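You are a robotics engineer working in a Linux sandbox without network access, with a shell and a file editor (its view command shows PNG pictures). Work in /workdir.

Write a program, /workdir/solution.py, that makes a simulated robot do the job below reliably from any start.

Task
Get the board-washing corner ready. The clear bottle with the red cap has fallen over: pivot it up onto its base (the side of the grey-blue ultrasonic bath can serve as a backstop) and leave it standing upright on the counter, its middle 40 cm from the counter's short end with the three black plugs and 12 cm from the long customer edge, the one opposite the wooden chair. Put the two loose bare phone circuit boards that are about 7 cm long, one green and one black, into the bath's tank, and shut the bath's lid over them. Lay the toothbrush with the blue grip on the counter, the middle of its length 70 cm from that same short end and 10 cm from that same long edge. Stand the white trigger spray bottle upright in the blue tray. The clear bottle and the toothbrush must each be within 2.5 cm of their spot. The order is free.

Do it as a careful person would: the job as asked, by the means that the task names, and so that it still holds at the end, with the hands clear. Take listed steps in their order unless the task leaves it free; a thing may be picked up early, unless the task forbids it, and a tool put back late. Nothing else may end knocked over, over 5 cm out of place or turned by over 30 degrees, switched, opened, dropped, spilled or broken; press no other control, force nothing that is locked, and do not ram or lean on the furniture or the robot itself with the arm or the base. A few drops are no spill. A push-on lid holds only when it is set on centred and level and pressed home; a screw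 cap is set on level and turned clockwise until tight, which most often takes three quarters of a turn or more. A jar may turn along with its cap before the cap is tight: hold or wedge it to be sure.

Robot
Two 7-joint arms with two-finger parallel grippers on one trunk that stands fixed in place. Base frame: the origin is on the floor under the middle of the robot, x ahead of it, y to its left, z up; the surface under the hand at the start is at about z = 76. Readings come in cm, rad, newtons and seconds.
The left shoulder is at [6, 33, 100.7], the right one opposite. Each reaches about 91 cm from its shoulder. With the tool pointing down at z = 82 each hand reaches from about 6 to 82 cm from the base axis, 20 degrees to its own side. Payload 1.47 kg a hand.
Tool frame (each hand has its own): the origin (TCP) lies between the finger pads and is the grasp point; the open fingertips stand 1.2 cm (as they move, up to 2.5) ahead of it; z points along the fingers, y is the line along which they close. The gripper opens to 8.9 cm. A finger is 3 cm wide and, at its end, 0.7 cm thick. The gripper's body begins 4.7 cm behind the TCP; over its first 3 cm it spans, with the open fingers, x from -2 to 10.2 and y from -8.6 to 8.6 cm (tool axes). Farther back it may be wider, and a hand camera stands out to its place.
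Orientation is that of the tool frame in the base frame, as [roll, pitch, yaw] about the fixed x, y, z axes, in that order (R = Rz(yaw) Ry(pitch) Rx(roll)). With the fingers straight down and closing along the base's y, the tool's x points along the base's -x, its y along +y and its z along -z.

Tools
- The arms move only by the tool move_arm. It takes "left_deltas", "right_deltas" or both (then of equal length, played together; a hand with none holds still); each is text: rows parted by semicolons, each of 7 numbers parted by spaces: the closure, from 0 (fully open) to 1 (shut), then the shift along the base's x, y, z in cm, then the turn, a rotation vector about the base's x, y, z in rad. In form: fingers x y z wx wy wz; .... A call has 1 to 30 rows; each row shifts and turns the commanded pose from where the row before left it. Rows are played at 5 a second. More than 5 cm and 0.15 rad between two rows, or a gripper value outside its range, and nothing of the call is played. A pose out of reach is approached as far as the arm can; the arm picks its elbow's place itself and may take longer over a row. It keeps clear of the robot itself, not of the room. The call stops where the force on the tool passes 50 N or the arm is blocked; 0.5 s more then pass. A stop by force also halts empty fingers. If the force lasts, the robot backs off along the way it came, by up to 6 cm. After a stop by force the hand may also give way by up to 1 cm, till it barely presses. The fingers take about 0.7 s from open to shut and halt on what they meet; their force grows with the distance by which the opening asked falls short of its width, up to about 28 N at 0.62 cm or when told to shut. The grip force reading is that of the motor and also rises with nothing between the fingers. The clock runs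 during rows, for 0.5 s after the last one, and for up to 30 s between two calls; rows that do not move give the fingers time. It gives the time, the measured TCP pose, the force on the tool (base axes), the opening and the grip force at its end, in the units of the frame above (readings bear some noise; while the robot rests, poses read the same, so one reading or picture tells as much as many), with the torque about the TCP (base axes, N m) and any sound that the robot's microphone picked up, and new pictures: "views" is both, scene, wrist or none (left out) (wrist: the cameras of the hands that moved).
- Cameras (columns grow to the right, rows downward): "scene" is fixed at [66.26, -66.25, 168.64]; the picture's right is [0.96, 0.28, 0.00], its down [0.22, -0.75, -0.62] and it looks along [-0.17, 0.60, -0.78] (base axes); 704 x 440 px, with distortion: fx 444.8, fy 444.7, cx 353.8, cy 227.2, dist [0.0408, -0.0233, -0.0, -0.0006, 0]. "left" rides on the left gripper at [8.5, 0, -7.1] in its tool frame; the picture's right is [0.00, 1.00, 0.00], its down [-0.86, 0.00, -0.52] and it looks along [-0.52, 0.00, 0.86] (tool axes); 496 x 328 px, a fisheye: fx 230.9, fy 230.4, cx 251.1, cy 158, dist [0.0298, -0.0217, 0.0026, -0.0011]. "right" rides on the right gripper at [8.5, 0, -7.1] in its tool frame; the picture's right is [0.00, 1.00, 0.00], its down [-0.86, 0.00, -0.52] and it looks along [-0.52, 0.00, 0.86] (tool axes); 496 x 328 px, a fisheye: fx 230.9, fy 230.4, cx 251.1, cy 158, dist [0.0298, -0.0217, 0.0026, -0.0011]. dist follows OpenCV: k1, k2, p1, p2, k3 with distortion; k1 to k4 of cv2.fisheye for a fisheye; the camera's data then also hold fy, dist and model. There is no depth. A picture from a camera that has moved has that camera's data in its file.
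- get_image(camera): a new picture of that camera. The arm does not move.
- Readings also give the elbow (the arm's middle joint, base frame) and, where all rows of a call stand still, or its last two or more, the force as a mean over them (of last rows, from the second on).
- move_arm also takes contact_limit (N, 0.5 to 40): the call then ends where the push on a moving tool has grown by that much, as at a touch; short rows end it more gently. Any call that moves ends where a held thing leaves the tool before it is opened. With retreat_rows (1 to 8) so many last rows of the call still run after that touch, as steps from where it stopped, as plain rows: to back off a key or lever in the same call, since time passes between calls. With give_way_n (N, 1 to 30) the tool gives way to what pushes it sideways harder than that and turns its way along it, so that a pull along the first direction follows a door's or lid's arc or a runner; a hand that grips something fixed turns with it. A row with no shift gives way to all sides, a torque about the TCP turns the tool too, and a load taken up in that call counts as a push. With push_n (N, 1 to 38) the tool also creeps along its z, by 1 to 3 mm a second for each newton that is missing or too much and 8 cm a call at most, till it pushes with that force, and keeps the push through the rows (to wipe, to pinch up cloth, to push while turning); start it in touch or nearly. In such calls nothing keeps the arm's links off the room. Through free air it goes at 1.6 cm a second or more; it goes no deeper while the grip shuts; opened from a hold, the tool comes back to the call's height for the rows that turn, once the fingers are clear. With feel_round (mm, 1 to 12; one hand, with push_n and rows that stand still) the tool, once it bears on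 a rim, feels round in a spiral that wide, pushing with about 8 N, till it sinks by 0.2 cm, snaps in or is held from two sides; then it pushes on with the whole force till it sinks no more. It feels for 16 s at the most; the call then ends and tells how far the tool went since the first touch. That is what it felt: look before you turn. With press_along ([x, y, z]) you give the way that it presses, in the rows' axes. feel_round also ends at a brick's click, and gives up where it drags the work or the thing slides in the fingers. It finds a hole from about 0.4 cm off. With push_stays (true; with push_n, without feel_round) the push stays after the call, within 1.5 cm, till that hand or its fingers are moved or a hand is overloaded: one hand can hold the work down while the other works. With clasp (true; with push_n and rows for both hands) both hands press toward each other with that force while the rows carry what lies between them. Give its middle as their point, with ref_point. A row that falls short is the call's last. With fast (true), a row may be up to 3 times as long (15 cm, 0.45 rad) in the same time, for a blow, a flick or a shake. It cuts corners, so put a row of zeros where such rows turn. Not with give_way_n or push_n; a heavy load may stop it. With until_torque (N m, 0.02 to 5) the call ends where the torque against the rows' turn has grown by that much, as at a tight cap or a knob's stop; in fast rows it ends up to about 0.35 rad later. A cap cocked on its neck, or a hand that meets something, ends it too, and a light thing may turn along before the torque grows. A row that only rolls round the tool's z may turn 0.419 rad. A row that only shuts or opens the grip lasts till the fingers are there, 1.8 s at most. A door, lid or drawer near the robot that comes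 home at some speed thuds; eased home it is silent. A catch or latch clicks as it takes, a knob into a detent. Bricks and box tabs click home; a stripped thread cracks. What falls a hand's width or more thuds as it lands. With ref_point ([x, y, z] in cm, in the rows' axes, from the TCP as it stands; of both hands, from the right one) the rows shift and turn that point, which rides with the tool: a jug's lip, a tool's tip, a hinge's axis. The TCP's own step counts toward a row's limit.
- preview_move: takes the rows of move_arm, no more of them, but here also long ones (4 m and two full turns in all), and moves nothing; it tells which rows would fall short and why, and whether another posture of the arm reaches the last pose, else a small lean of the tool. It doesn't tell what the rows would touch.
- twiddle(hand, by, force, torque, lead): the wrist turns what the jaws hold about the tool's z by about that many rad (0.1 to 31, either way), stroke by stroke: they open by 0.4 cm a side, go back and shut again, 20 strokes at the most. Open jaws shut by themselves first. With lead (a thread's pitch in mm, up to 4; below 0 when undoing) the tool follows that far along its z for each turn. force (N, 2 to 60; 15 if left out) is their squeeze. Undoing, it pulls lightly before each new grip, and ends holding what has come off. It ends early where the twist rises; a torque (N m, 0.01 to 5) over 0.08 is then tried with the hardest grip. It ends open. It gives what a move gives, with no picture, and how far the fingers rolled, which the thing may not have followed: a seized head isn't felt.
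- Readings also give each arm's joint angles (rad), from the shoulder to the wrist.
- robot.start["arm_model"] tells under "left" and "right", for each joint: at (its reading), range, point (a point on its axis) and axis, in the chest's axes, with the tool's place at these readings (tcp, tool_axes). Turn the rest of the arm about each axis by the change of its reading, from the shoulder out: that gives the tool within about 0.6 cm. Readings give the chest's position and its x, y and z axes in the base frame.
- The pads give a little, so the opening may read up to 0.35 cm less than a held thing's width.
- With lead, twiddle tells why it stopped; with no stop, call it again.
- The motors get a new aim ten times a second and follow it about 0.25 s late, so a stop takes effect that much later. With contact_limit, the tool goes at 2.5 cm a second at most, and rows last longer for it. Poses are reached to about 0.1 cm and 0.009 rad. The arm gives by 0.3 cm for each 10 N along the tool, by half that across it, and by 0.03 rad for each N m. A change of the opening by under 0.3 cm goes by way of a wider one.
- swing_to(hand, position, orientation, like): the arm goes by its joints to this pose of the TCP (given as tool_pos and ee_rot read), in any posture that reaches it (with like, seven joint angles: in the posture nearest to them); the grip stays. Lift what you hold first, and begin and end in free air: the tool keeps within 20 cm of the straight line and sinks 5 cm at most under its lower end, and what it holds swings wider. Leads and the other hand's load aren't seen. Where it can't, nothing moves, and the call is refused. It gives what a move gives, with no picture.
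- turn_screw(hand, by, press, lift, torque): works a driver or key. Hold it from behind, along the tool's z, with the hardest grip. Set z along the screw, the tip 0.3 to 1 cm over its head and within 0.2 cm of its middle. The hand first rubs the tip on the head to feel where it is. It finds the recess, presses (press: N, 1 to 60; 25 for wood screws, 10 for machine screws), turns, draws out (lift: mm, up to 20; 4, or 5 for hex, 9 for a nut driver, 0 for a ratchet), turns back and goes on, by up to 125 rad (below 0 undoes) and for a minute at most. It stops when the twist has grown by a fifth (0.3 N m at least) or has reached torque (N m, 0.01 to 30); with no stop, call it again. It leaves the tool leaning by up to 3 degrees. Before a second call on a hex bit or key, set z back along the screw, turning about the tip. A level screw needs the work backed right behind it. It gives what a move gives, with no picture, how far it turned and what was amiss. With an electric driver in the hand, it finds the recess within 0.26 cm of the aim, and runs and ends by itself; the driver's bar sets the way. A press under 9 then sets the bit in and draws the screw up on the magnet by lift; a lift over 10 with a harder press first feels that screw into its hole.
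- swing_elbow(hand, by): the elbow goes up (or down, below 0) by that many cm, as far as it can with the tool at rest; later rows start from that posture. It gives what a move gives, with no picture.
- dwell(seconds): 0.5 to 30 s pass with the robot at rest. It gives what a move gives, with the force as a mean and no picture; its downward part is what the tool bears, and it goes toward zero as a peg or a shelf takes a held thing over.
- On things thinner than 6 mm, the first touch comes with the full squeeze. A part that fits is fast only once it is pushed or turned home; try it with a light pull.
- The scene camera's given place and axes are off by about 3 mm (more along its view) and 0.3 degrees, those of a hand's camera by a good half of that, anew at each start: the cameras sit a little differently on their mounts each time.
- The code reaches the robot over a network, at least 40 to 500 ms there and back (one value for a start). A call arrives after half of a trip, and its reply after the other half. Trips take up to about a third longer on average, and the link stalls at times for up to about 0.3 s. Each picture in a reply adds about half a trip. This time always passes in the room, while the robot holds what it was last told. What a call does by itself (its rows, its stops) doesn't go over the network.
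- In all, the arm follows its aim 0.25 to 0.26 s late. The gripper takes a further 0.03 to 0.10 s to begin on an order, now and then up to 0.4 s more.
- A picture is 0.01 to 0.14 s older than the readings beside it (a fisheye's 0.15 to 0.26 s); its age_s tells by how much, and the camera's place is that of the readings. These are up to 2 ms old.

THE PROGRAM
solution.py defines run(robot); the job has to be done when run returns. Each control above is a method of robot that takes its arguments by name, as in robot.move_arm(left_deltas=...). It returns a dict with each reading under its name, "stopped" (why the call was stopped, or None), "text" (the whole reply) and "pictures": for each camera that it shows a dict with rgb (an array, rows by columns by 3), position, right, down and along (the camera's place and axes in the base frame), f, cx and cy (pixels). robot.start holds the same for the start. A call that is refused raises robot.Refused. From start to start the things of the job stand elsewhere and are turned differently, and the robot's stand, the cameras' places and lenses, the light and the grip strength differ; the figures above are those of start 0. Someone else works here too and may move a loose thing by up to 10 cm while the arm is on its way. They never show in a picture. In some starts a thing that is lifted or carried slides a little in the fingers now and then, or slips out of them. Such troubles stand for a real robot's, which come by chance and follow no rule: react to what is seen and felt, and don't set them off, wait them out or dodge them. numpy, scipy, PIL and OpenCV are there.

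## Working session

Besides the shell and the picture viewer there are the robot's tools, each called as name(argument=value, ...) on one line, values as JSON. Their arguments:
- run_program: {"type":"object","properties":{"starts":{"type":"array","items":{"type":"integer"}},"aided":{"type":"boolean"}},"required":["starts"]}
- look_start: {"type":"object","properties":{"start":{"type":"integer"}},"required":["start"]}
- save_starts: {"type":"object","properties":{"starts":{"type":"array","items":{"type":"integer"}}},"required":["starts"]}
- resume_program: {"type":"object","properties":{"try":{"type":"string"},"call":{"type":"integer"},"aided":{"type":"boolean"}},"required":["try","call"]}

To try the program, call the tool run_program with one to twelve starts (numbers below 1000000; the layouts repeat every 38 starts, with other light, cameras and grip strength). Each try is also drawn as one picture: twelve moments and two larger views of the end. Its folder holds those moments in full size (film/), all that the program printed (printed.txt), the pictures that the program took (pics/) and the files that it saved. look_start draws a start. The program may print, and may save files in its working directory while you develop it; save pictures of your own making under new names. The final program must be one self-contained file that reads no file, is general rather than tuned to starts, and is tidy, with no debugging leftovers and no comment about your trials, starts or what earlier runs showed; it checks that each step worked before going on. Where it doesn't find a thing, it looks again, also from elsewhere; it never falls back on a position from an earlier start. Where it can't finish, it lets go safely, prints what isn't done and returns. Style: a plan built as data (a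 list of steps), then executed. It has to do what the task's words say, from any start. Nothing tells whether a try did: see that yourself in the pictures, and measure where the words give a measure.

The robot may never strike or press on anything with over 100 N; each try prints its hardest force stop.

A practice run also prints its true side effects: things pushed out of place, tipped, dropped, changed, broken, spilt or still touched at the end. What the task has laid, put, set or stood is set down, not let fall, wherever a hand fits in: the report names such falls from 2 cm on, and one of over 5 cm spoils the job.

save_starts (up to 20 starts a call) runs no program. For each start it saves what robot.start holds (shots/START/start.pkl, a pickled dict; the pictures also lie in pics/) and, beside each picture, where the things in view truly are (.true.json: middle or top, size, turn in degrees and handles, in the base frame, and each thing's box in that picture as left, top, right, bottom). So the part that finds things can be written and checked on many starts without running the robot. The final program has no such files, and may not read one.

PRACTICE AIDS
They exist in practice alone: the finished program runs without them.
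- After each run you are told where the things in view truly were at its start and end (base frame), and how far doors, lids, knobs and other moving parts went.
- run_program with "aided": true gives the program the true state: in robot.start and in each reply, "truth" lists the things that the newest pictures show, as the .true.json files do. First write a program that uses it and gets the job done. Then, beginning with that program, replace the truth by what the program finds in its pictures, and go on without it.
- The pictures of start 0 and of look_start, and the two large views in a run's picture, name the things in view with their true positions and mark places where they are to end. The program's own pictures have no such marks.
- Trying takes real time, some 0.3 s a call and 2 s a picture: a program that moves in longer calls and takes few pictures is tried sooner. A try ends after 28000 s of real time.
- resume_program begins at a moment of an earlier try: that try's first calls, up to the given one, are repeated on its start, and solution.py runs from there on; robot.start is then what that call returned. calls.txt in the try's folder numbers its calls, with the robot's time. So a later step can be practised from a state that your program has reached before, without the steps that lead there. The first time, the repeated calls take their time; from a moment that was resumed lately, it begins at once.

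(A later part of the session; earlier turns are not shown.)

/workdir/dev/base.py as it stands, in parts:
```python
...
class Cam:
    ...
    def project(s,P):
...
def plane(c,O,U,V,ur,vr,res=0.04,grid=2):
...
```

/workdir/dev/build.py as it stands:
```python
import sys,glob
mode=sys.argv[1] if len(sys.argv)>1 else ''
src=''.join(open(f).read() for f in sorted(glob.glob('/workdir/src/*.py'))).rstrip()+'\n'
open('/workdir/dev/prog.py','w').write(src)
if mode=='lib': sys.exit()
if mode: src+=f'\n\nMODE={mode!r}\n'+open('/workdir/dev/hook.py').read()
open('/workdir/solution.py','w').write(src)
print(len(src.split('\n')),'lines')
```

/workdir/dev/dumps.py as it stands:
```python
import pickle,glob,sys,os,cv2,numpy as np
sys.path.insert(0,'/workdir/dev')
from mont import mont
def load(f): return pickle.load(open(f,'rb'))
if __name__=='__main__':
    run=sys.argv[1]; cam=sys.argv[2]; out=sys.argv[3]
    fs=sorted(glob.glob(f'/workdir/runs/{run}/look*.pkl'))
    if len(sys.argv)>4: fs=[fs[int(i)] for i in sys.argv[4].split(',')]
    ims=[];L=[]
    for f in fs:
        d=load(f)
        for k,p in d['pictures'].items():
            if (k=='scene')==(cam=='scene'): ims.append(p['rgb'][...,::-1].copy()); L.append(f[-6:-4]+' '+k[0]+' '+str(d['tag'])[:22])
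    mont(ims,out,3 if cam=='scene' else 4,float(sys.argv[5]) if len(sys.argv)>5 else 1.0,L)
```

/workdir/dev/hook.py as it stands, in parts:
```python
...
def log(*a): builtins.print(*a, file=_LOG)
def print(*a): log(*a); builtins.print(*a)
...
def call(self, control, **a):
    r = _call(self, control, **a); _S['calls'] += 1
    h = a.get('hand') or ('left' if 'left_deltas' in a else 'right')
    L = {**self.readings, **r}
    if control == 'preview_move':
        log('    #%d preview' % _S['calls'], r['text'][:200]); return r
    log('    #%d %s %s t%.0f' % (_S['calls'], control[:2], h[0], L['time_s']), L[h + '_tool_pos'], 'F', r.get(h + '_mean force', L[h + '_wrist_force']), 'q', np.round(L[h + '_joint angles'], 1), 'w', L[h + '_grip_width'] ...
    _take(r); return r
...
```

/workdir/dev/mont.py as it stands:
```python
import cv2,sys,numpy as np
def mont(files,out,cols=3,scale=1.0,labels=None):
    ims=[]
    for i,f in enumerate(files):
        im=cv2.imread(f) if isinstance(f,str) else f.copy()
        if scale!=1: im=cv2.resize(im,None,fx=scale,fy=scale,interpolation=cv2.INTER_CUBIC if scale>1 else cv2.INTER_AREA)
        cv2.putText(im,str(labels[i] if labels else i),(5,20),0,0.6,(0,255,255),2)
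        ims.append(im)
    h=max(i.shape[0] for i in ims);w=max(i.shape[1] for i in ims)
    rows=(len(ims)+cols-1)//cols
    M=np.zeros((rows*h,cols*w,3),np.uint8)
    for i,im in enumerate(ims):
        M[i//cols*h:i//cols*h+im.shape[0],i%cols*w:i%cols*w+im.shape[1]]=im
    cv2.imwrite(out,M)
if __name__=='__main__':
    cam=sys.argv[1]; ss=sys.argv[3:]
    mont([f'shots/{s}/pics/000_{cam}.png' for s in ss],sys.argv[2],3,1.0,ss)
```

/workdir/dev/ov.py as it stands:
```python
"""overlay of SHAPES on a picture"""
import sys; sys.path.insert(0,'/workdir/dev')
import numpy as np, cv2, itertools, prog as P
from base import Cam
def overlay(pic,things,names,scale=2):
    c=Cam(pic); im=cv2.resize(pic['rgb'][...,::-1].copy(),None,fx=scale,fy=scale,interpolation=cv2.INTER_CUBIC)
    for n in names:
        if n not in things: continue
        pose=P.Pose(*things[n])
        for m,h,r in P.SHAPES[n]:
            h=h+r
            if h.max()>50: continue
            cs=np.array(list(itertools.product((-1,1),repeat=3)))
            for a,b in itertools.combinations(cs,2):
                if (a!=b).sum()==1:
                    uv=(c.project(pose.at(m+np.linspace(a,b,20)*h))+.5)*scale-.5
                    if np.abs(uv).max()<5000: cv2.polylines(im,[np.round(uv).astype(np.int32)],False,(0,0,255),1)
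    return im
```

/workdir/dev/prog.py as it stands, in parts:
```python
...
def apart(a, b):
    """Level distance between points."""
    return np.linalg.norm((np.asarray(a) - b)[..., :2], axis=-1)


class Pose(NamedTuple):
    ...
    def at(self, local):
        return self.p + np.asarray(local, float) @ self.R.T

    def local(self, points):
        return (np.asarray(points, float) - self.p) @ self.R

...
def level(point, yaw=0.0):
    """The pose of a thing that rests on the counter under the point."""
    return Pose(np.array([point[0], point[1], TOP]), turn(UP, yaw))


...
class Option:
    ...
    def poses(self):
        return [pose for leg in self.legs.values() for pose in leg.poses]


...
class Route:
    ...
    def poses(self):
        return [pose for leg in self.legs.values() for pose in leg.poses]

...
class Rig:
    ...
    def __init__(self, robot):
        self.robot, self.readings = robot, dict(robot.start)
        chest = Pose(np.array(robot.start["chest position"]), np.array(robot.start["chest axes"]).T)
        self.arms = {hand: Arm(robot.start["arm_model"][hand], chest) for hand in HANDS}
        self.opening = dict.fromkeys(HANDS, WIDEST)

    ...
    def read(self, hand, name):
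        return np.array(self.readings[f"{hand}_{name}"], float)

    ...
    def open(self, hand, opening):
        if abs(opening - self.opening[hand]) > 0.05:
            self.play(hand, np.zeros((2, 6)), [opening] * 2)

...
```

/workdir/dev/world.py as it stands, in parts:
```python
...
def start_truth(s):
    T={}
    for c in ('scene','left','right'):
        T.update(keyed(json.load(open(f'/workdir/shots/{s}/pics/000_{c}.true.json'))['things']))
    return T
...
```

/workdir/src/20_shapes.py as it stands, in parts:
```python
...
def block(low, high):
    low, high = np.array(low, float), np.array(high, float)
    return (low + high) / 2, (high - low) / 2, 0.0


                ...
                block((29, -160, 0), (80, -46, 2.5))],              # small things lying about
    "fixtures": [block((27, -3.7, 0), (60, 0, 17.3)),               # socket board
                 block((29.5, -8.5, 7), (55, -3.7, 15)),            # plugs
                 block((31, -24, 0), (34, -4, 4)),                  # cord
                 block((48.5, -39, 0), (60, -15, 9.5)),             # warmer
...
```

View /workdir/v/a.png

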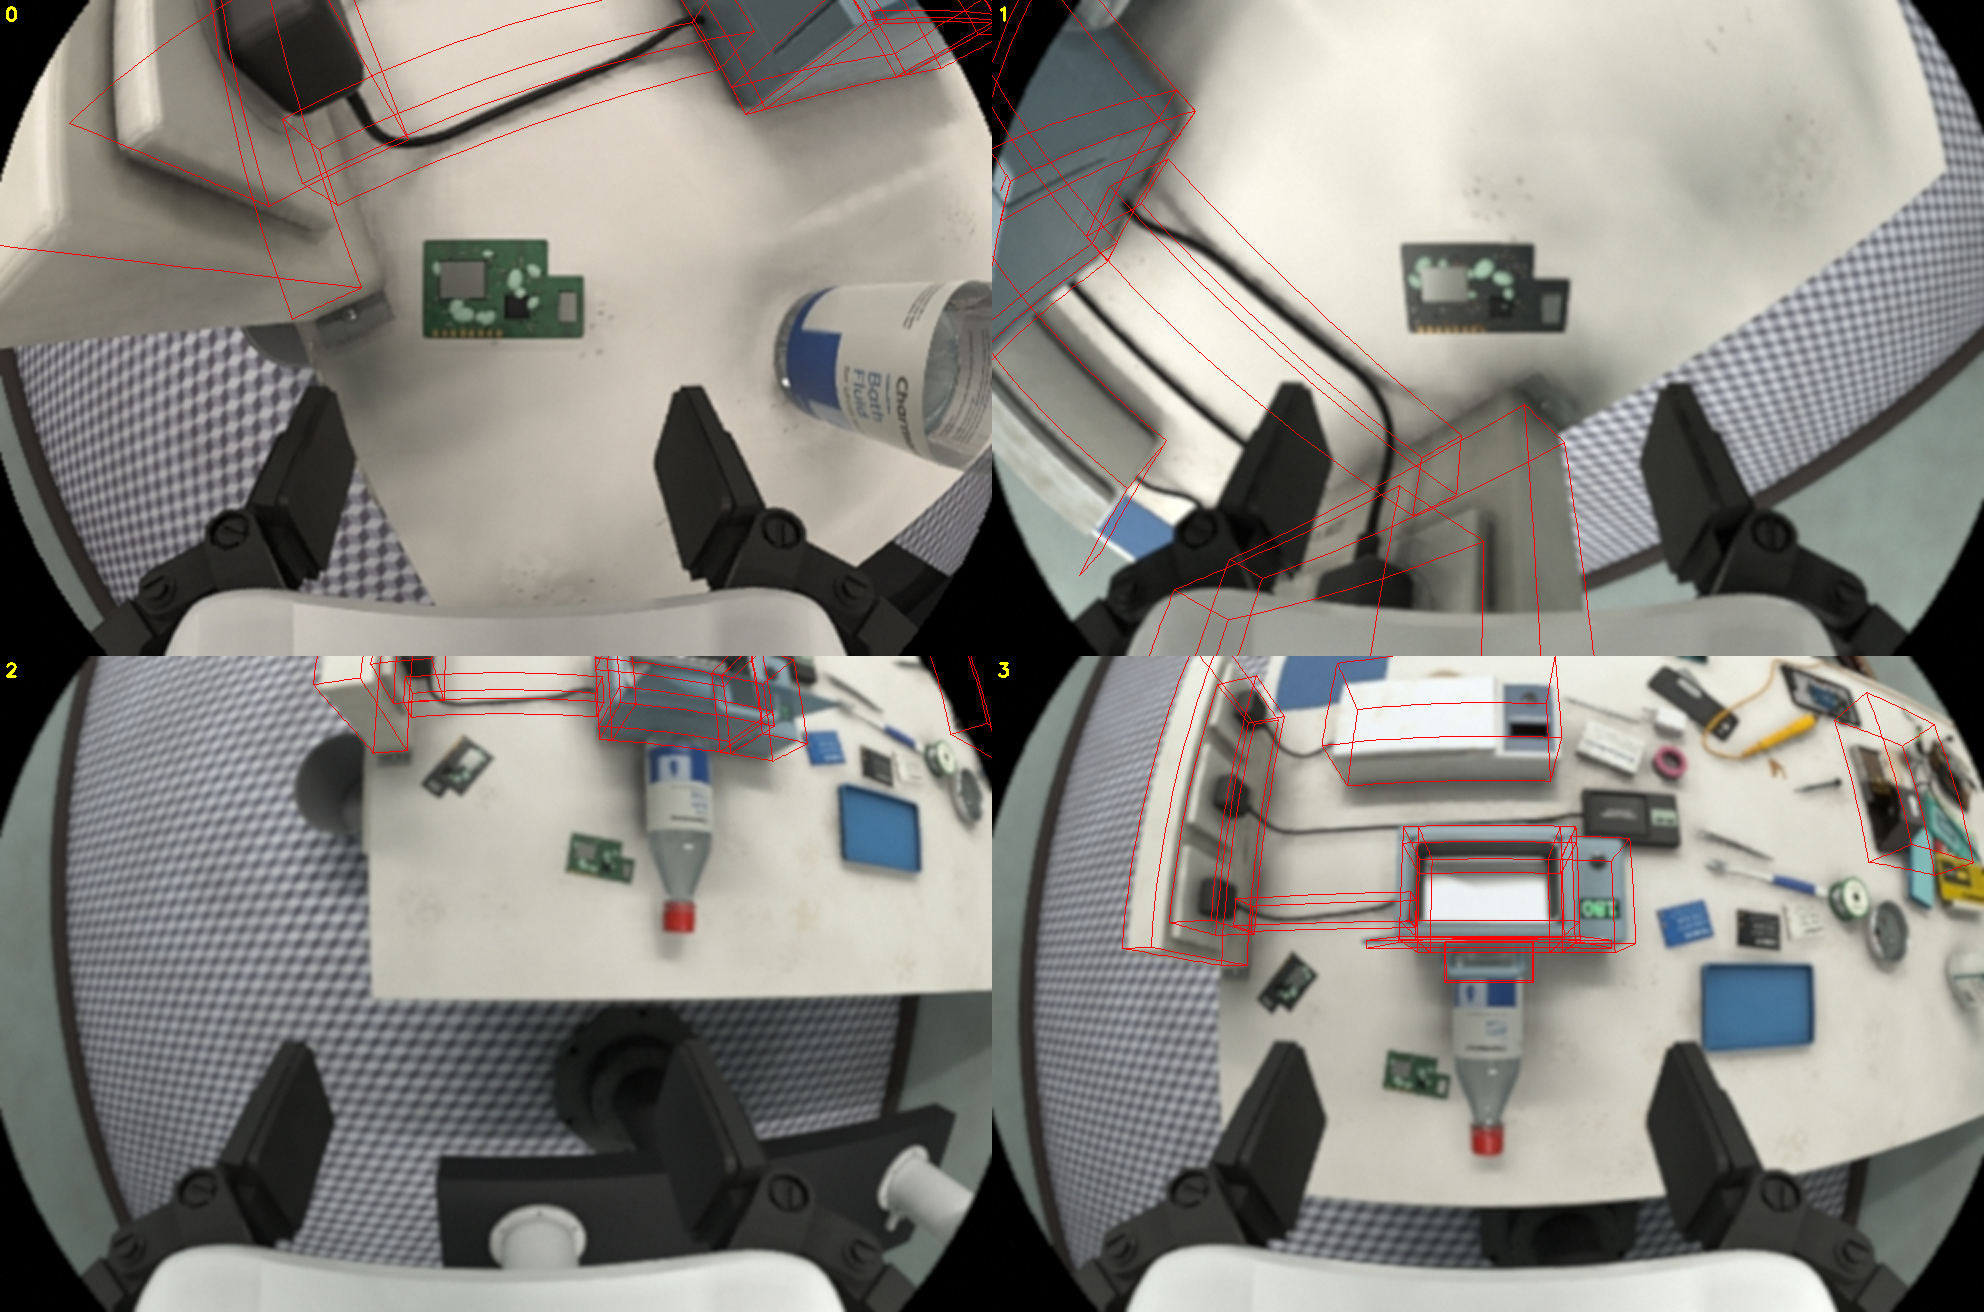

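```bash
cd /workdir && python3 - <<'EOF'
import sys; sys.path.insert(0,'/workdir/dev')
from ov import *; from dumps import load; from mont import mont
from base import plane
ims=[]
def cam(run,k):
    d=load(f'/workdir/runs/{run}/look{k:02d}.pkl')
    return Cam([v for kk,v in d['pictures'].items() if kk!='scene'][0]),P.Pose(*d['things']['counter'])
for run,k in (('011_start73',11),('011_start67',5),('011_start46',1)):
    c,C=cam(run,k); print(C.local(c.o))
    ims.append(plane(c,C.at((0,0,0)),-C.R[:,1],C.R[:,0],(-2,14),(20,38),0.03))
for run,k in (('011_start46',1),('011_start73',11),('011_start46',2)):
    c,C=cam(run,k); print(C.local(c.o))
    ims.append(plane(c,C.at((27,0,0)),-C.R[:,1],P.UP,(-2,14),(0,18),0.03) if k!=2 else plane(c,C.at((0,0,17.3)),-C.R[:,1],C.R[:,0],(-2,14),(20,38),0.03))
mont(ims,'/workdir/v/a.png',3)
EOF
```

```text
[23.89 -9.23 19.96]
[ 18.29 -16.83  17.46]
[  9.98 -14.16  47.67]
[  9.98 -14.16  47.67]
[23.89 -9.23 19.96]
[ 22.66 -32.03  48.76]
```

View /workdir/v/a.png

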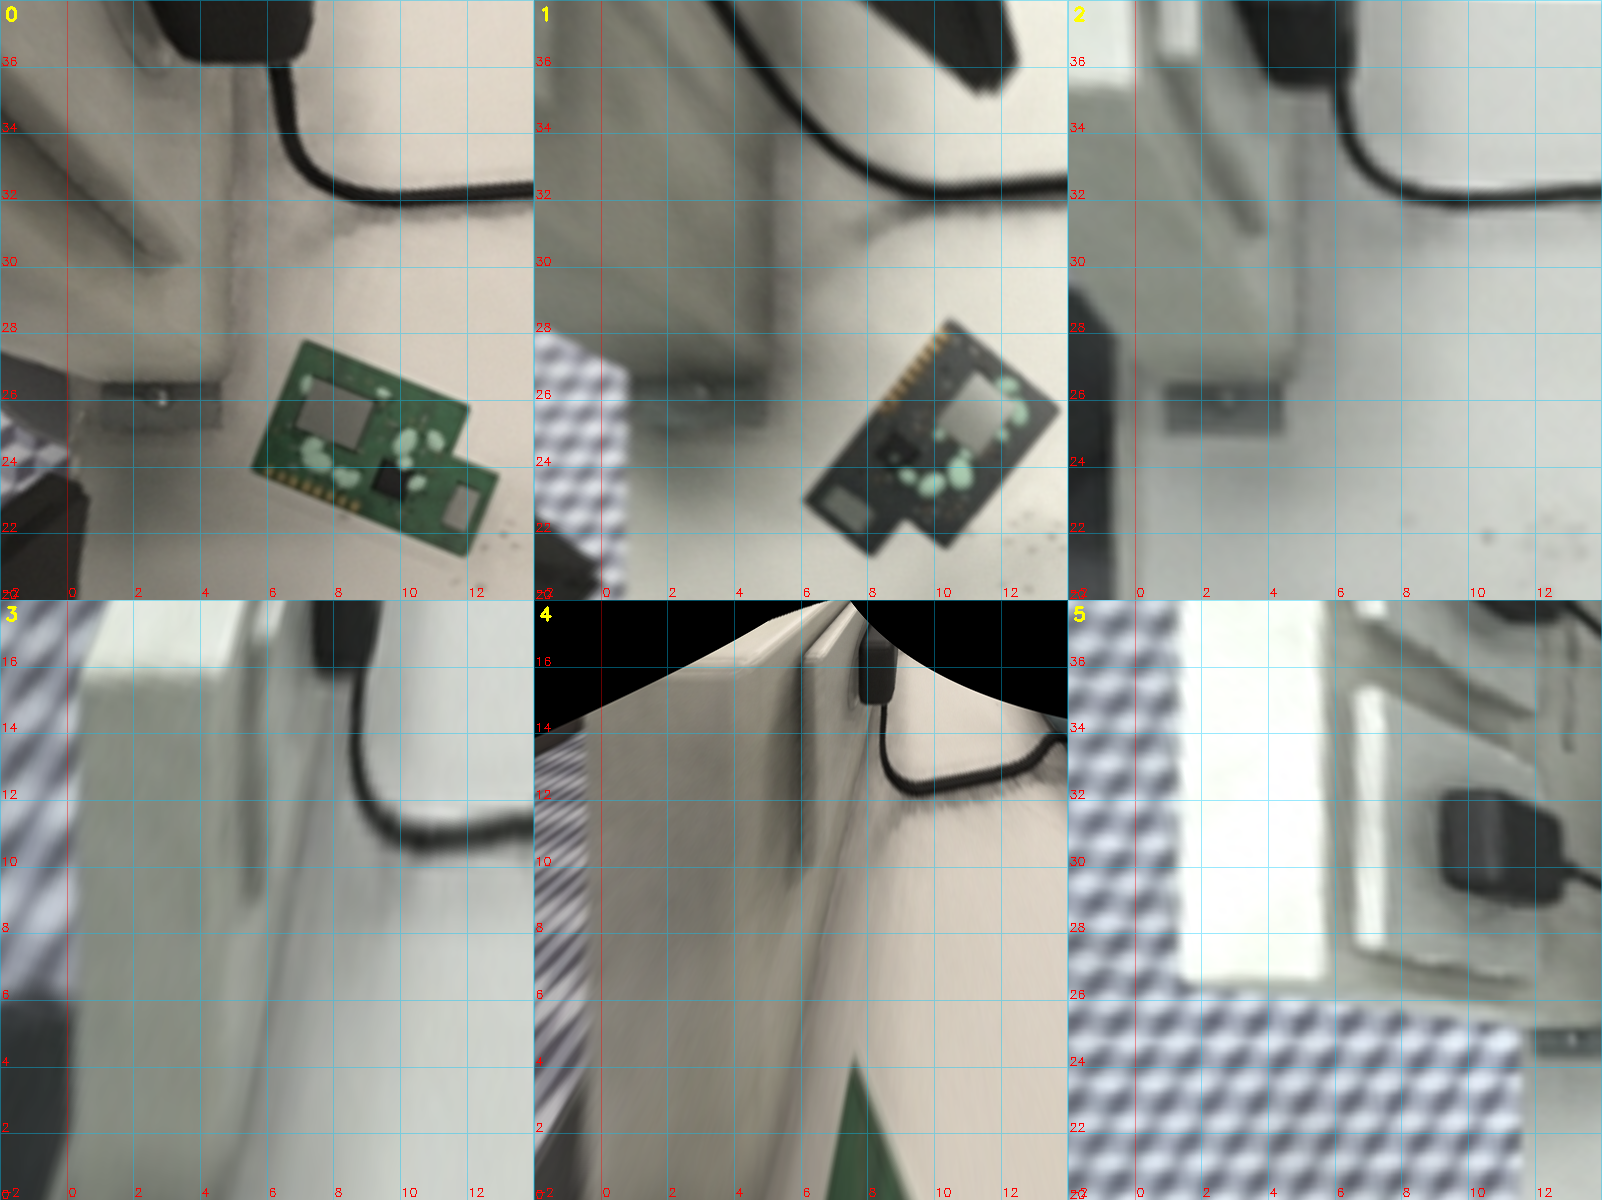

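```bash
cd /workdir && python3 - <<'EOF'
p='src/20_shapes.py'; s=open(p).read()
s=s.replace('''[block((27, -3.7, 0), (60, 0, 17.3)),               # socket board
                 block((29.5, -8.5, 7), (55, -3.7, 15)),            # plugs
''','''[block((26.4, -5.1, 0), (60, 0, 16.3)),             # socket board
                 block((24.9, -4.7, 0), (26.4, -0.8, 0.6)),         # its foot
                 block((27.6, -6.2, 5), (59, -5, 15)),              # sockets
                 block((29, -9, 7), (55, -5, 14)),                  # plugs
''')
open(p,'w').write(s)
import sys; sys.path.insert(0,'/workdir/dev')
import cv2,glob,numpy as np
from dumps import load; from mont import mont
ims=[];L=[]
for s in (41,46,52,70,73,44,63,58,50):
    n=0
    for f in sorted(glob.glob(f'runs/011_start{s}/look*.pkl')):
        d=load(f)
        for k,p in d['pictures'].items():
            if k!='scene' and ((abs(d['readings'][k+'_grip_width']-7.2)<.2 and n<1) or (s in(58,50) and f[-6:-4] in ('06','07'))):
                n+=1; ims.append(p['rgb'][...,::-1].copy()); L.append(f'{s} {f[-6:-4]}')
mont(ims[:12],'v/a.png',4,1,L)
EOF
```

```text
(no output)
```

View /workdir/v/a.png

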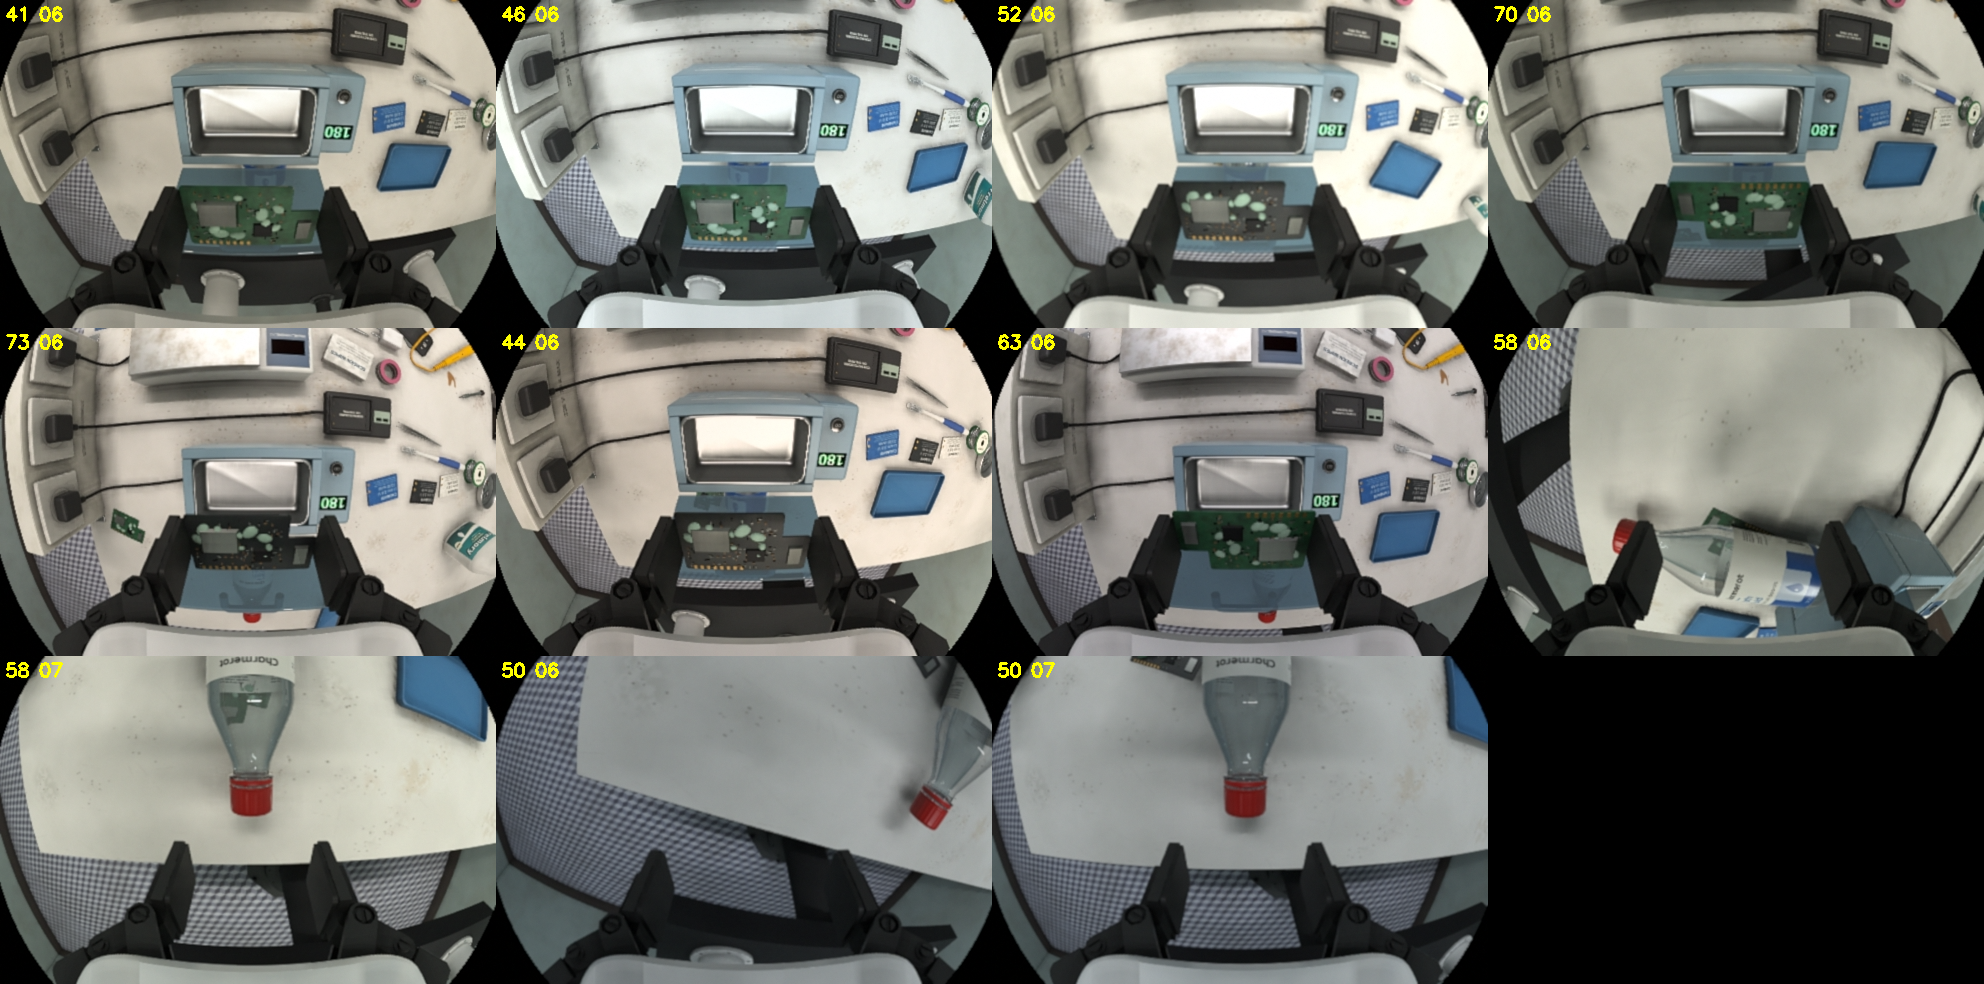

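```bash
cd /workdir && cat > solution.py <<'EOF'
import sys; sys.path.insert(0,'/workdir/dev')
import numpy as np
def run(robot):
    g=1-6.0/8.9
    def go(rows,**k):
        r=robot.move_arm(left_deltas='; '.join(f'{g:.3f} '+' '.join(map(str,x)) for x in rows),**k)
        print(r['time_s'],r['left_tool_pos'],r['left_grip_width'],r['left_grip_force'],r['stopped']); return r
    go([[0,-2,-3,0,0,0]]*5)
    z=[0]*6
    for v in ([0,0,6,0,0,0],[7,0,0,0,0,0],[0,7,0,0,0,0],[0,0,0,0,0,.4],[0,0,0,0,.3,0],[0,0,0,.3,0,0]):
        m=[-x for x in v]
        go([v,z,m,z]*5,fast=True)
    r=go([z]*3,views='wrist')
EOF
```

```text
(no output)
```

resume_program(try="011_start41", call=21)

```text
start 41: the program ran to its end; ended at 80 s after 8 calls; force stops 0; side effects: wet board is still touched; picture: runs/012_start41/film.png
truly, at the start (base frame, cm): bath fluid bottle middle [42.7, 23.0, 79.2], turned 90.0 degrees; customer side top [37.5, -23.0, 76.0], turned 90.0 degrees; corroded green phone board middle [41.0, 46.7, 76.1], turned -50.0 degrees; ultrasonic tank top [58.6, 25.0, 81.3], turned 90.0 degrees; corroded black phone board middle [34.6, 25.8, 76.1], turned 138.0 degrees; bath lid middle [52.3, 25.1, 91.7], turned to 99.8 degrees (shut 0.0, open 100.0); board brush middle [62.5, -10.0, 76.8], turned 82.0 degrees; alcohol spray middle [40.2, -50.8, 89.5], turned -136.0 degrees; blue parts tray top [47.0, -7.0, 76.3], turned 90.0 degrees; blue parts tray middle [47.0, -7.0, 76.8], turned 90.0 degrees; lid middle [33.6, 23.0, 79.1], turned 90.0 degrees; black phone battery middle [56.0, -7.5, 76.3], turned 86.0 degrees; blue phone battery middle [56.5, 2.5, 76.3], turned 104.0 degrees; white phone battery middle [57.5, -15.0, 76.3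], turned 98.0 degrees; ultrasonic bath plug middle [57.0, 50.9, 87.5], turned 0.0 degrees; bath start key middle [61.2, 14.3, 83.1], slid to -0.0 (shut 0.0, open 0.2)
truly, at the end (base frame, cm): bath fluid bottle middle [42.7, 23.0, 79.2], turned 90.0 degrees; customer side top [37.5, -23.0, 76.0], turned 90.0 degrees; corroded green phone board middle [40.7, 36.4, 83.6], turned -50.0 degrees; ultrasonic tank top [58.6, 25.0, 81.3], turned 90.0 degrees; corroded black phone board middle [34.6, 25.8, 76.1], turned 138.0 degrees; bath lid middle [54.0, 25.1, 91.8], turned to 83.0 degrees (shut 0.0, open 100.0); board brush middle [62.5, -10.0, 76.8], turned 82.0 degrees; alcohol spray middle [40.2, -50.8, 89.5], turned -136.0 degrees; blue parts tray top [47.0, -7.0, 76.3], turned 90.0 degrees; lid middle [33.6, 23.0, 79.1], turned 90.0 degrees; ultrasonic bath cord middle [57.5, 43.7, 78.0]; ultrasonic bath plug middle [57.0, 50.9, 87.5], turned 0.0 degrees; ultrasonic bath middle [58.6, 22.3, 80.9], turned 90.0 degrees; battery charger cord middle [67.7, 34.9, 77.2]; alcohol spray trigger middle [42.8, -48.3, 98.5], turned to -0.0 degrees (shut 0.0, open 20.0); battery charger plug middle [67.5, 50.9, 87.5], turned 0.0 degrees
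truly, parts that move: bath lid turns from 0 (shut) to 100 (open) degrees: 99.8 at the start, 83 to 99.8 on the way, 83 at the end; bath start key slides from 0 (shut) to 2 (open) mm: -0 at the start, -0 to -0 on the way, -0 at the end; alcohol spray trigger turns from 0 (shut) to 20 (open) degrees: -0 at the start, -0 to -0 on the way, -0 at the end
51.2 [41.36, 36.8, 85.33] 7.2 28.2 None
55.8 [41.11, 36.97, 85.24] 7.2 28.5 None
60.3 [40.99, 37.13, 85.24] 7.2 28.6 None
64.9 [41.12, 36.94, 85.11] 7.2 27.7 None
69.5 [41.2, 37.05, 85.15] 7.2 28.2 None
74.0 [41.15, 37.03, 85.28] 7.2 28.2 None
78.6 [41.27, 36.95, 85.26] 7.2 28.1 None
79.8 [41.28, 36.96, 85.27] 7.2 28.0 None
```

```bash
cd /workdir && python3 dev/build.py lib
cat > dev/data.py <<'EOF'
import sys,glob,pickle,json; sys.path.insert(0,'/workdir/dev')
import numpy as np, prog as P, world
def looks(pattern='0*',starts=True):
    """yields id, pictures, readings, true poses (fresh), believed things, tag"""
    if starts:
        for s in range(38):
            st=pickle.load(open(f'/workdir/shots/{s}/start.pkl','rb'))
            W=world.poses(P,world.start_truth(s))
            yield f's{s}',st['pictures'],st,W,dict(W),'start'
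    for f in sorted(glob.glob(f'/workdir/runs/{pattern}/look*.pkl')):
        d=pickle.load(open(f,'rb'))
        if not d['all']: continue
        F=dict(d['truth'])
        for k in ('customer side_top','ultrasonic tank_top'):
            if k in d['all']: F[k]=d['all'][k]
        yield f.split('/')[-2].replace('start','')+'/'+f[-6:-4],d['pictures'],d['readings'],world.poses(P,F),{k:P.Pose(*v) for k,v in d['things'].items()},d['tag']
EOF
python3 - <<'EOF'
import sys; sys.path.insert(0,'/workdir/dev')
from data import *; from base import Cam; import cv2
rng=np.random.default_rng(0)
def box(lo,hi,n=25): return rng.uniform(lo,hi,(n,3))
S={}
for id,pics,rd,W,T,tag in looks():
    if tag not in ('start','look over the counter'): continue
    for k,p in pics.items():
        c=Cam(p); im=cv2.GaussianBlur(p['rgb'].astype(np.float32),(0,0),0.8)
        l=im.mean(2); lo,hi=np.percentile(l,[82,95]); white=im[(l>=lo)&(l<=hi)].mean(0)
        def add(cls,name,pts):
            if name not in W: return
            uv=c.project(W[name].at(pts)); ok=(uv[:,0]>20)&(uv[:,0]<im.shape[1]-20)&(uv[:,1]>3)&(uv[:,1]<(im.shape[0]-3 if k=='scene' else 185))
            if ok.mean()<1: return
            v=im[uv[:,1].round().astype(int),uv[:,0].round().astype(int)]/white
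            S.setdefault(cls,[]).append(np.median(v,0))
        add('tray','tray',box((-6,-3.5,.4),(6,3.5,.4)))
        add('grip','brush',box((-6.5,-.2,1),(-1,.2,1)))
        add('green','green board',box((-3,-1.8,.2),(1.7,1.8,.2)))
        add('black','black board',box((-3,-1.8,.2),(1.7,1.8,.2)))
        add('cap','bottle',box((-.5,-.5,18.3),(.5,.5,19.5)))
        add('clear','bottle',box((-1,-1,12),(1,1,15)))
        add('collar','sprayer',box((-.5,-.5,21.3),(.5,.5,21.8)))
        add('nozzle','sprayer',box((-5.4,-.2,25.8),(-5.1,.2,26.2)))
        add('rim','bath',box((-4,6.9,9.8),(4,7.4,9.8)))
        add('ctl','bath',box((-1,-12.5,7),(1,-10.5,7)))
        add('counter','counter',box((3,-50,0),(10,-5,0),3))
        add('floor','counter',box((3,4,0),(20,10,0)))
np.set_printoptions(precision=2,suppress=True,linewidth=200)
for k,v in S.items():
    v=np.array(v); e=0.04; a=np.log((v[:,0]+e)/(v[:,1]+e)); b=np.log((v[:,2]+e)/(v[:,1]+e))
    q=[3,10,50,90,97]
    print(f'{k:8s} n{len(v):4d} l',np.percentile(v.mean(1),q),' R/G',np.percentile(a,q),' B/G',np.percentile(b,q))
EOF
```

```text
tray     n  87 l [0.48 0.49 0.54 0.6  0.63]  R/G [-0.49 -0.47 -0.41 -0.32 -0.29]  B/G [0.22 0.25 0.3  0.33 0.34]
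grip     n 166 l [0.45 0.47 0.52 0.61 0.73]  R/G [-0.27 -0.25 -0.21 -0.08 -0.04]  B/G [0.09 0.19 0.39 0.43 0.45]
green    n 207 l [0.32 0.35 0.44 0.62 0.71]  R/G [-0.3  -0.24 -0.16 -0.02  0.11]  B/G [-0.2  -0.17 -0.1  -0.    0.1 ]
cap      n 164 l [0.29 0.35 0.43 0.52 0.57]  R/G [0.39 0.71 0.92 1.06 1.17]  B/G [-0.1  -0.07 -0.04 -0.01  0.01]
clear    n 163 l [0.49 0.57 0.63 0.72 0.79]  R/G [-0.09 -0.06 -0.05 -0.03 -0.  ]  B/G [-0.05 -0.01  0.    0.01  0.03]
collar   n 129 l [0.23 0.26 0.38 0.9  1.02]  R/G [-0.9  -0.85 -0.57 -0.01 -0.  ]  B/G [-0.03 -0.02  0.01  0.03  0.04]
nozzle   n 121 l [0.31 0.36 0.46 0.72 0.98]  R/G [-0.95 -0.83 -0.55 -0.13 -0.02]  B/G [-0.    0.01  0.02  0.04  0.04]
rim      n 127 l [0.35 0.43 0.68 0.76 0.81]  R/G [-0.17 -0.16 -0.12 -0.09 -0.05]  B/G [0.02 0.04 0.08 0.1  0.1 ]
ctl      n 164 l [0.45 0.58 0.7  0.77 0.8 ]  R/G [-0.22 -0.2  -0.17 -0.14 -0.12]  B/G [-0.01  0.08  0.1   0.11  0.12]
counter  n 191 l [0.64 0.87 0.97 1.01 1.04]  R/G [-0.03 -0.01  0.    0.01  0.02]  B/G [-0.04 -0.02 -0.    0.    0.  ]
floor    n 109 l [0.28 0.54 0.65 0.82 0.87]  R/G [-0.04 -0.03 -0.02  0.    0.04]  B/G [-0.    0.03  0.09  0.11  0.11]
black    n 205 l [0.26 0.31 0.41 0.62 0.8 ]  R/G [-0.14 -0.12 -0.05  0.    0.06]  B/G [-0.1  -0.06 -0.03  0.03  0.12]
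```

```bash
cd /workdir && python3 - <<'EOF'
import sys; sys.path.insert(0,'/workdir/dev')
from data import *; from base import Cam; import cv2
from mont import mont
rng=np.random.default_rng(1)
rows={}
for id,pics,rd,W,T,tag in looks('011*',False):
    if id[-2:] not in('01','02'): continue
    for k,p in pics.items():
        if k=='scene' and id[-2:]=='02': continue
        c=Cam(p); im=p['rgb'].astype(np.float32)
        l=im.mean(2); lo,hi=np.percentile(l,[82,95]); white=im[(l>=lo)&(l<=hi)].mean(0)
        for n in ('green board','black board','bat'):
            pose=W.get(n) if n!='bat' else P.level(W['counter'].at((31,-64.5,0)),W['counter'].yaw+86)
            if pose is None: continue
            u,v=np.meshgrid(np.arange(-6,6,.125),np.arange(4,-4,-.125))
            uv=c.project(pose.at(np.stack([u,v,0*u+.15],-1))).astype(np.float32)
            q=cv2.remap(im/white.astype(np.float32),uv[...,0],uv[...,1],cv2.INTER_CUBIC)
            rows.setdefault((k=='scene',id[-2:],n),{})[id[:6]]=(q*220).clip(0,255).astype(np.uint8)[...,::-1]
ids=sorted({i for r in rows.values() for i in r})
M=np.vstack([np.hstack([r.get(i,np.zeros((64,96,3),np.uint8)) for i in ids]) for k,r in sorted(rows.items())])
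cv2.imwrite('v/a.png',cv2.resize(M,None,fx=1.5,fy=1.5)); print(sorted(rows),ids)
EOF
```

```text
[(False, '01', 'bat'), (False, '01', 'black board'), (False, '01', 'green board'), (False, '02', 'bat'), (False, '02', 'black board'), (False, '02', 'green board'), (True, '01', 'bat'), (True, '01', 'black board'), (True, '01', 'green board')] ['011_41', '011_43', '011_44', '011_46', '011_50', '011_52', '011_58', '011_63', '011_67', '011_69', '011_70', '011_73']
```

View /workdir/v/a.png

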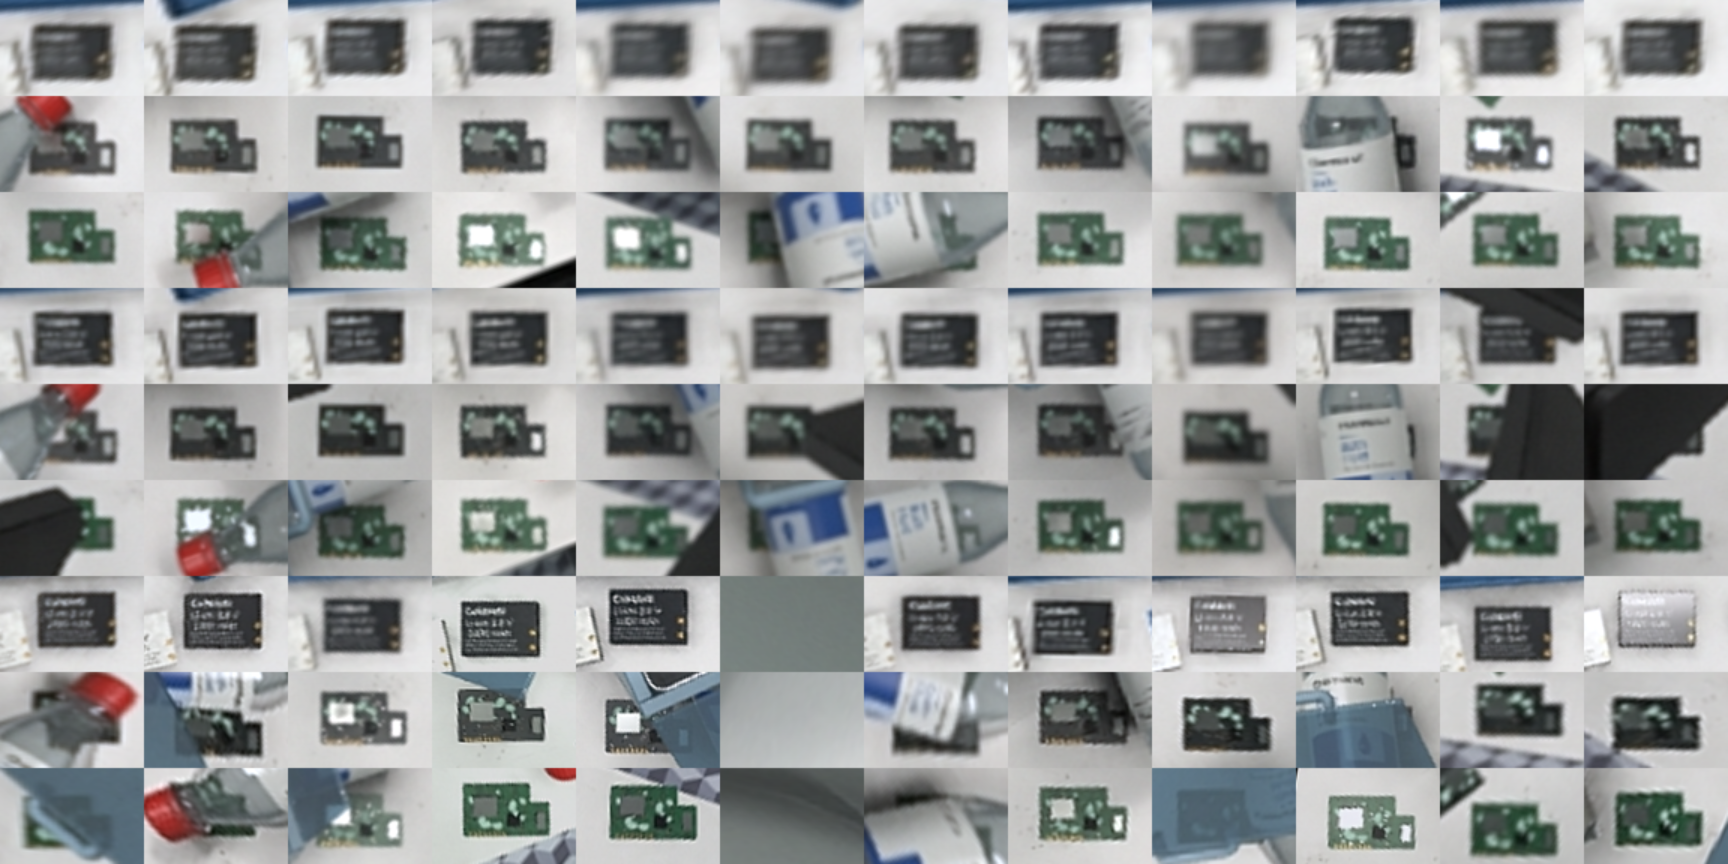

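```bash
cd /workdir && python3 - <<'EOF'
import sys; sys.path.insert(0,'/workdir/dev')
from data import *; from base import Cam,plane; import cv2
from mont import mont
A=[];B=[];C=[];Cl=[]
for id,pics,rd,W,T,tag in looks('011*',False):
    for k,p in pics.items():
        if k=='scene': continue
        c=Cam(p); s=id[4:6]
        if 'brush' in W and s in('41','52','67','70') and (id[-2:] in('02','03') or tag.startswith('lay') and abs(rd[k+'_grip_width']-3.2)<.3 and len([1 for x in A if x[0]==s])<3):
            b=W['brush']; A.append((s,plane(c,b.at((0,0,.9)),b.R[:,0],b.R[:,1],(-15,11),(-3,3),0.05,0)))
        if 'bottle' in W and id[-2:]=='01' and s in('41','52','67','70','63','44'):
            b=W['bottle']; B.append(plane(c,b.p,b.R[:,2],b.R[:,1],(-3,23),(-5,5),0.05,0))
        if 'sprayer' in W and tag.startswith('stand the spray'):
            b=W['sprayer']; o=b.local(c.o)
            if abs(o[1])>10 and P.apart(c.o,b.p)<22 and len(C)<6:
                C.append(plane(c,b.p,b.R[:,0],P.UP,(-8,8),(-2,30),0.061,2)); Cl.append(str(o.round()))
mont([a for _,a in A[:12]],'v/a1.png',3); mont(B,'v/a2.png',3); mont(C,'v/a3.png',6,1,Cl)
I=[cv2.imread(f'v/a{i}.png') for i in(1,2,3)]; w=max(i.shape[1] for i in I)
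cv2.imwrite('v/a.png',np.vstack([np.pad(i,((0,0),(0,w-i.shape[1]),(0,0))) for i in I]))
EOF
```

```text
Traceback (most recent call last):
  File "<stdin>", line 9, in <module>
AttributeError: 'NoneType' object has no attribute 'startswith'
```

View /workdir/v/a.png

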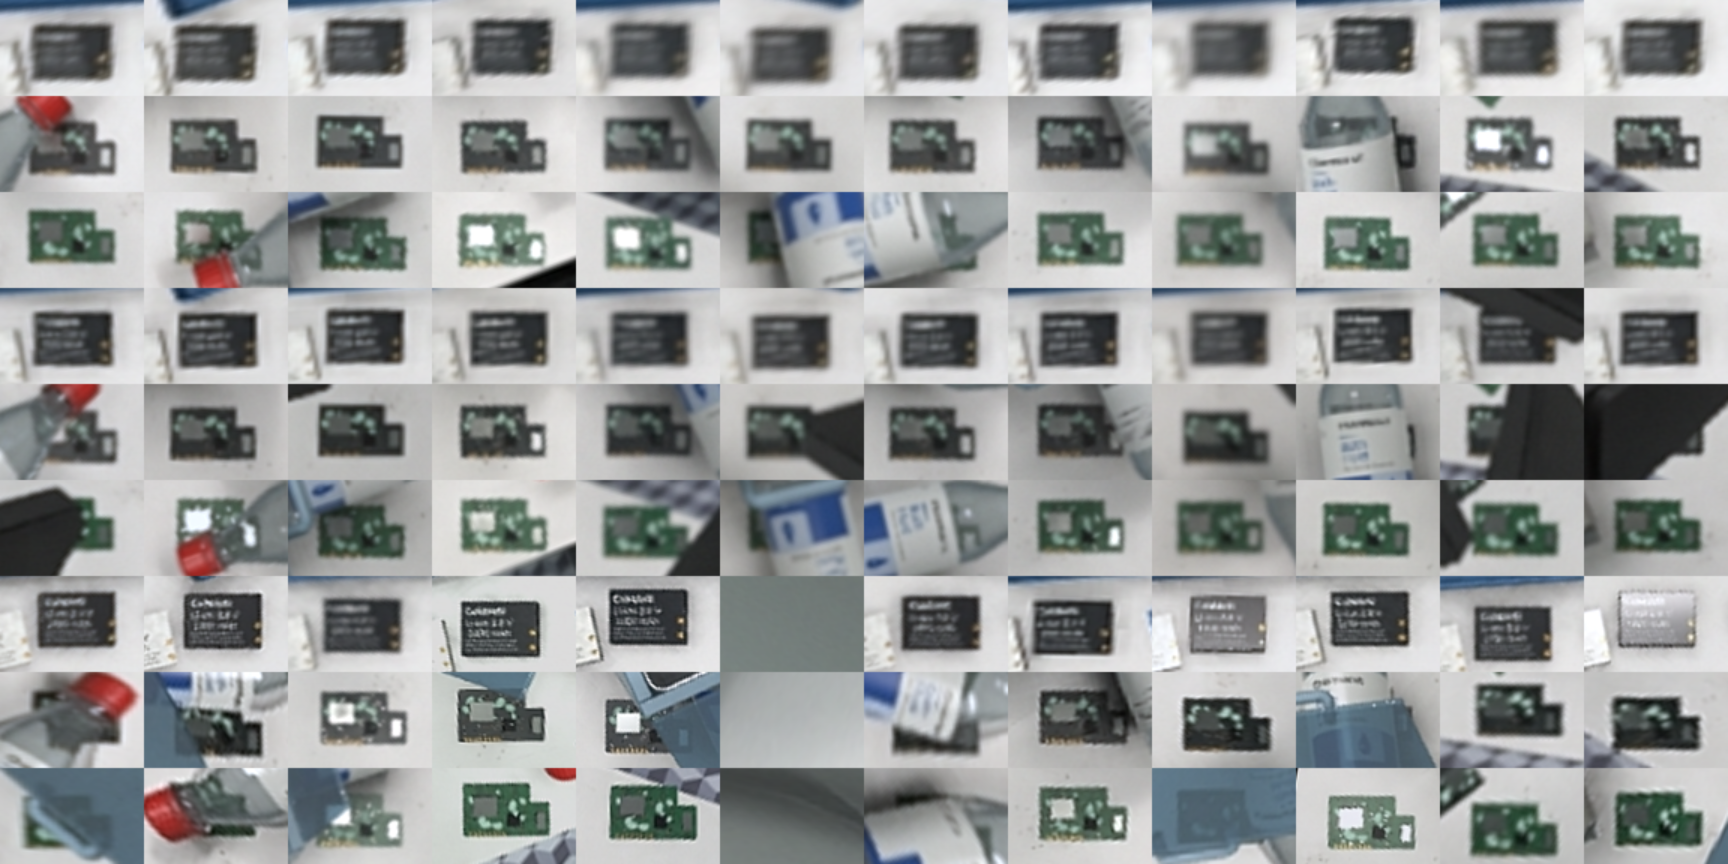

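```bash
cd /workdir && sed -i "s/,d\['tag'\]$/,d['tag'] or 'start'/" dev/data.py && python3 - <<'EOF'
import sys; sys.path.insert(0,'/workdir/dev')
from data import *; from base import Cam,plane; import cv2
from mont import mont
A=[];B=[];C=[];Cl=[]
for id,pics,rd,W,T,tag in looks('011*',False):
    for k,p in pics.items():
        if k=='scene': continue
        c=Cam(p); s=id[4:6]
        if 'brush' in W and s in('41','52','67','70') and (id[-2:] in('02','03') or tag.startswith('lay') and abs(rd[k+'_grip_width']-3.2)<.3 and len([1 for x in A if x[0]==s])<3):
            b=W['brush']; A.append((s,plane(c,b.at((0,0,.9)),b.R[:,0],b.R[:,1],(-15,11),(-3,3),0.05,0)))
        if 'bottle' in W and id[-2:]=='01' and s in('41','52','67','70','63','44'):
            b=W['bottle']; B.append(plane(c,b.p,b.R[:,2],b.R[:,1],(-3,23),(-5,5),0.05,0))
        if 'sprayer' in W and tag.startswith('stand the spray'):
            b=W['sprayer']; o=b.local(c.o)
            if abs(o[1])>10 and P.apart(c.o,b.p)<22 and len(C)<6:
                C.append(plane(c,b.p,b.R[:,0],P.UP,(-8,8),(-2,30),0.061,2)); Cl.append(str(o.round()))
mont([a for _,a in A[:12]],'v/a1.png',3); mont(B,'v/a2.png',3); mont(C,'v/a3.png',6,1,Cl)
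I=[cv2.imread(f'v/a{i}.png') for i in(1,2,3)]; w=max(i.shape[1] for i in I)
cv2.imwrite('v/a.png',np.vstack([np.pad(i,((0,0),(0,w-i.shape[1]),(0,0))) for i in I])); print('ok')
EOF
```

```text
ok
```

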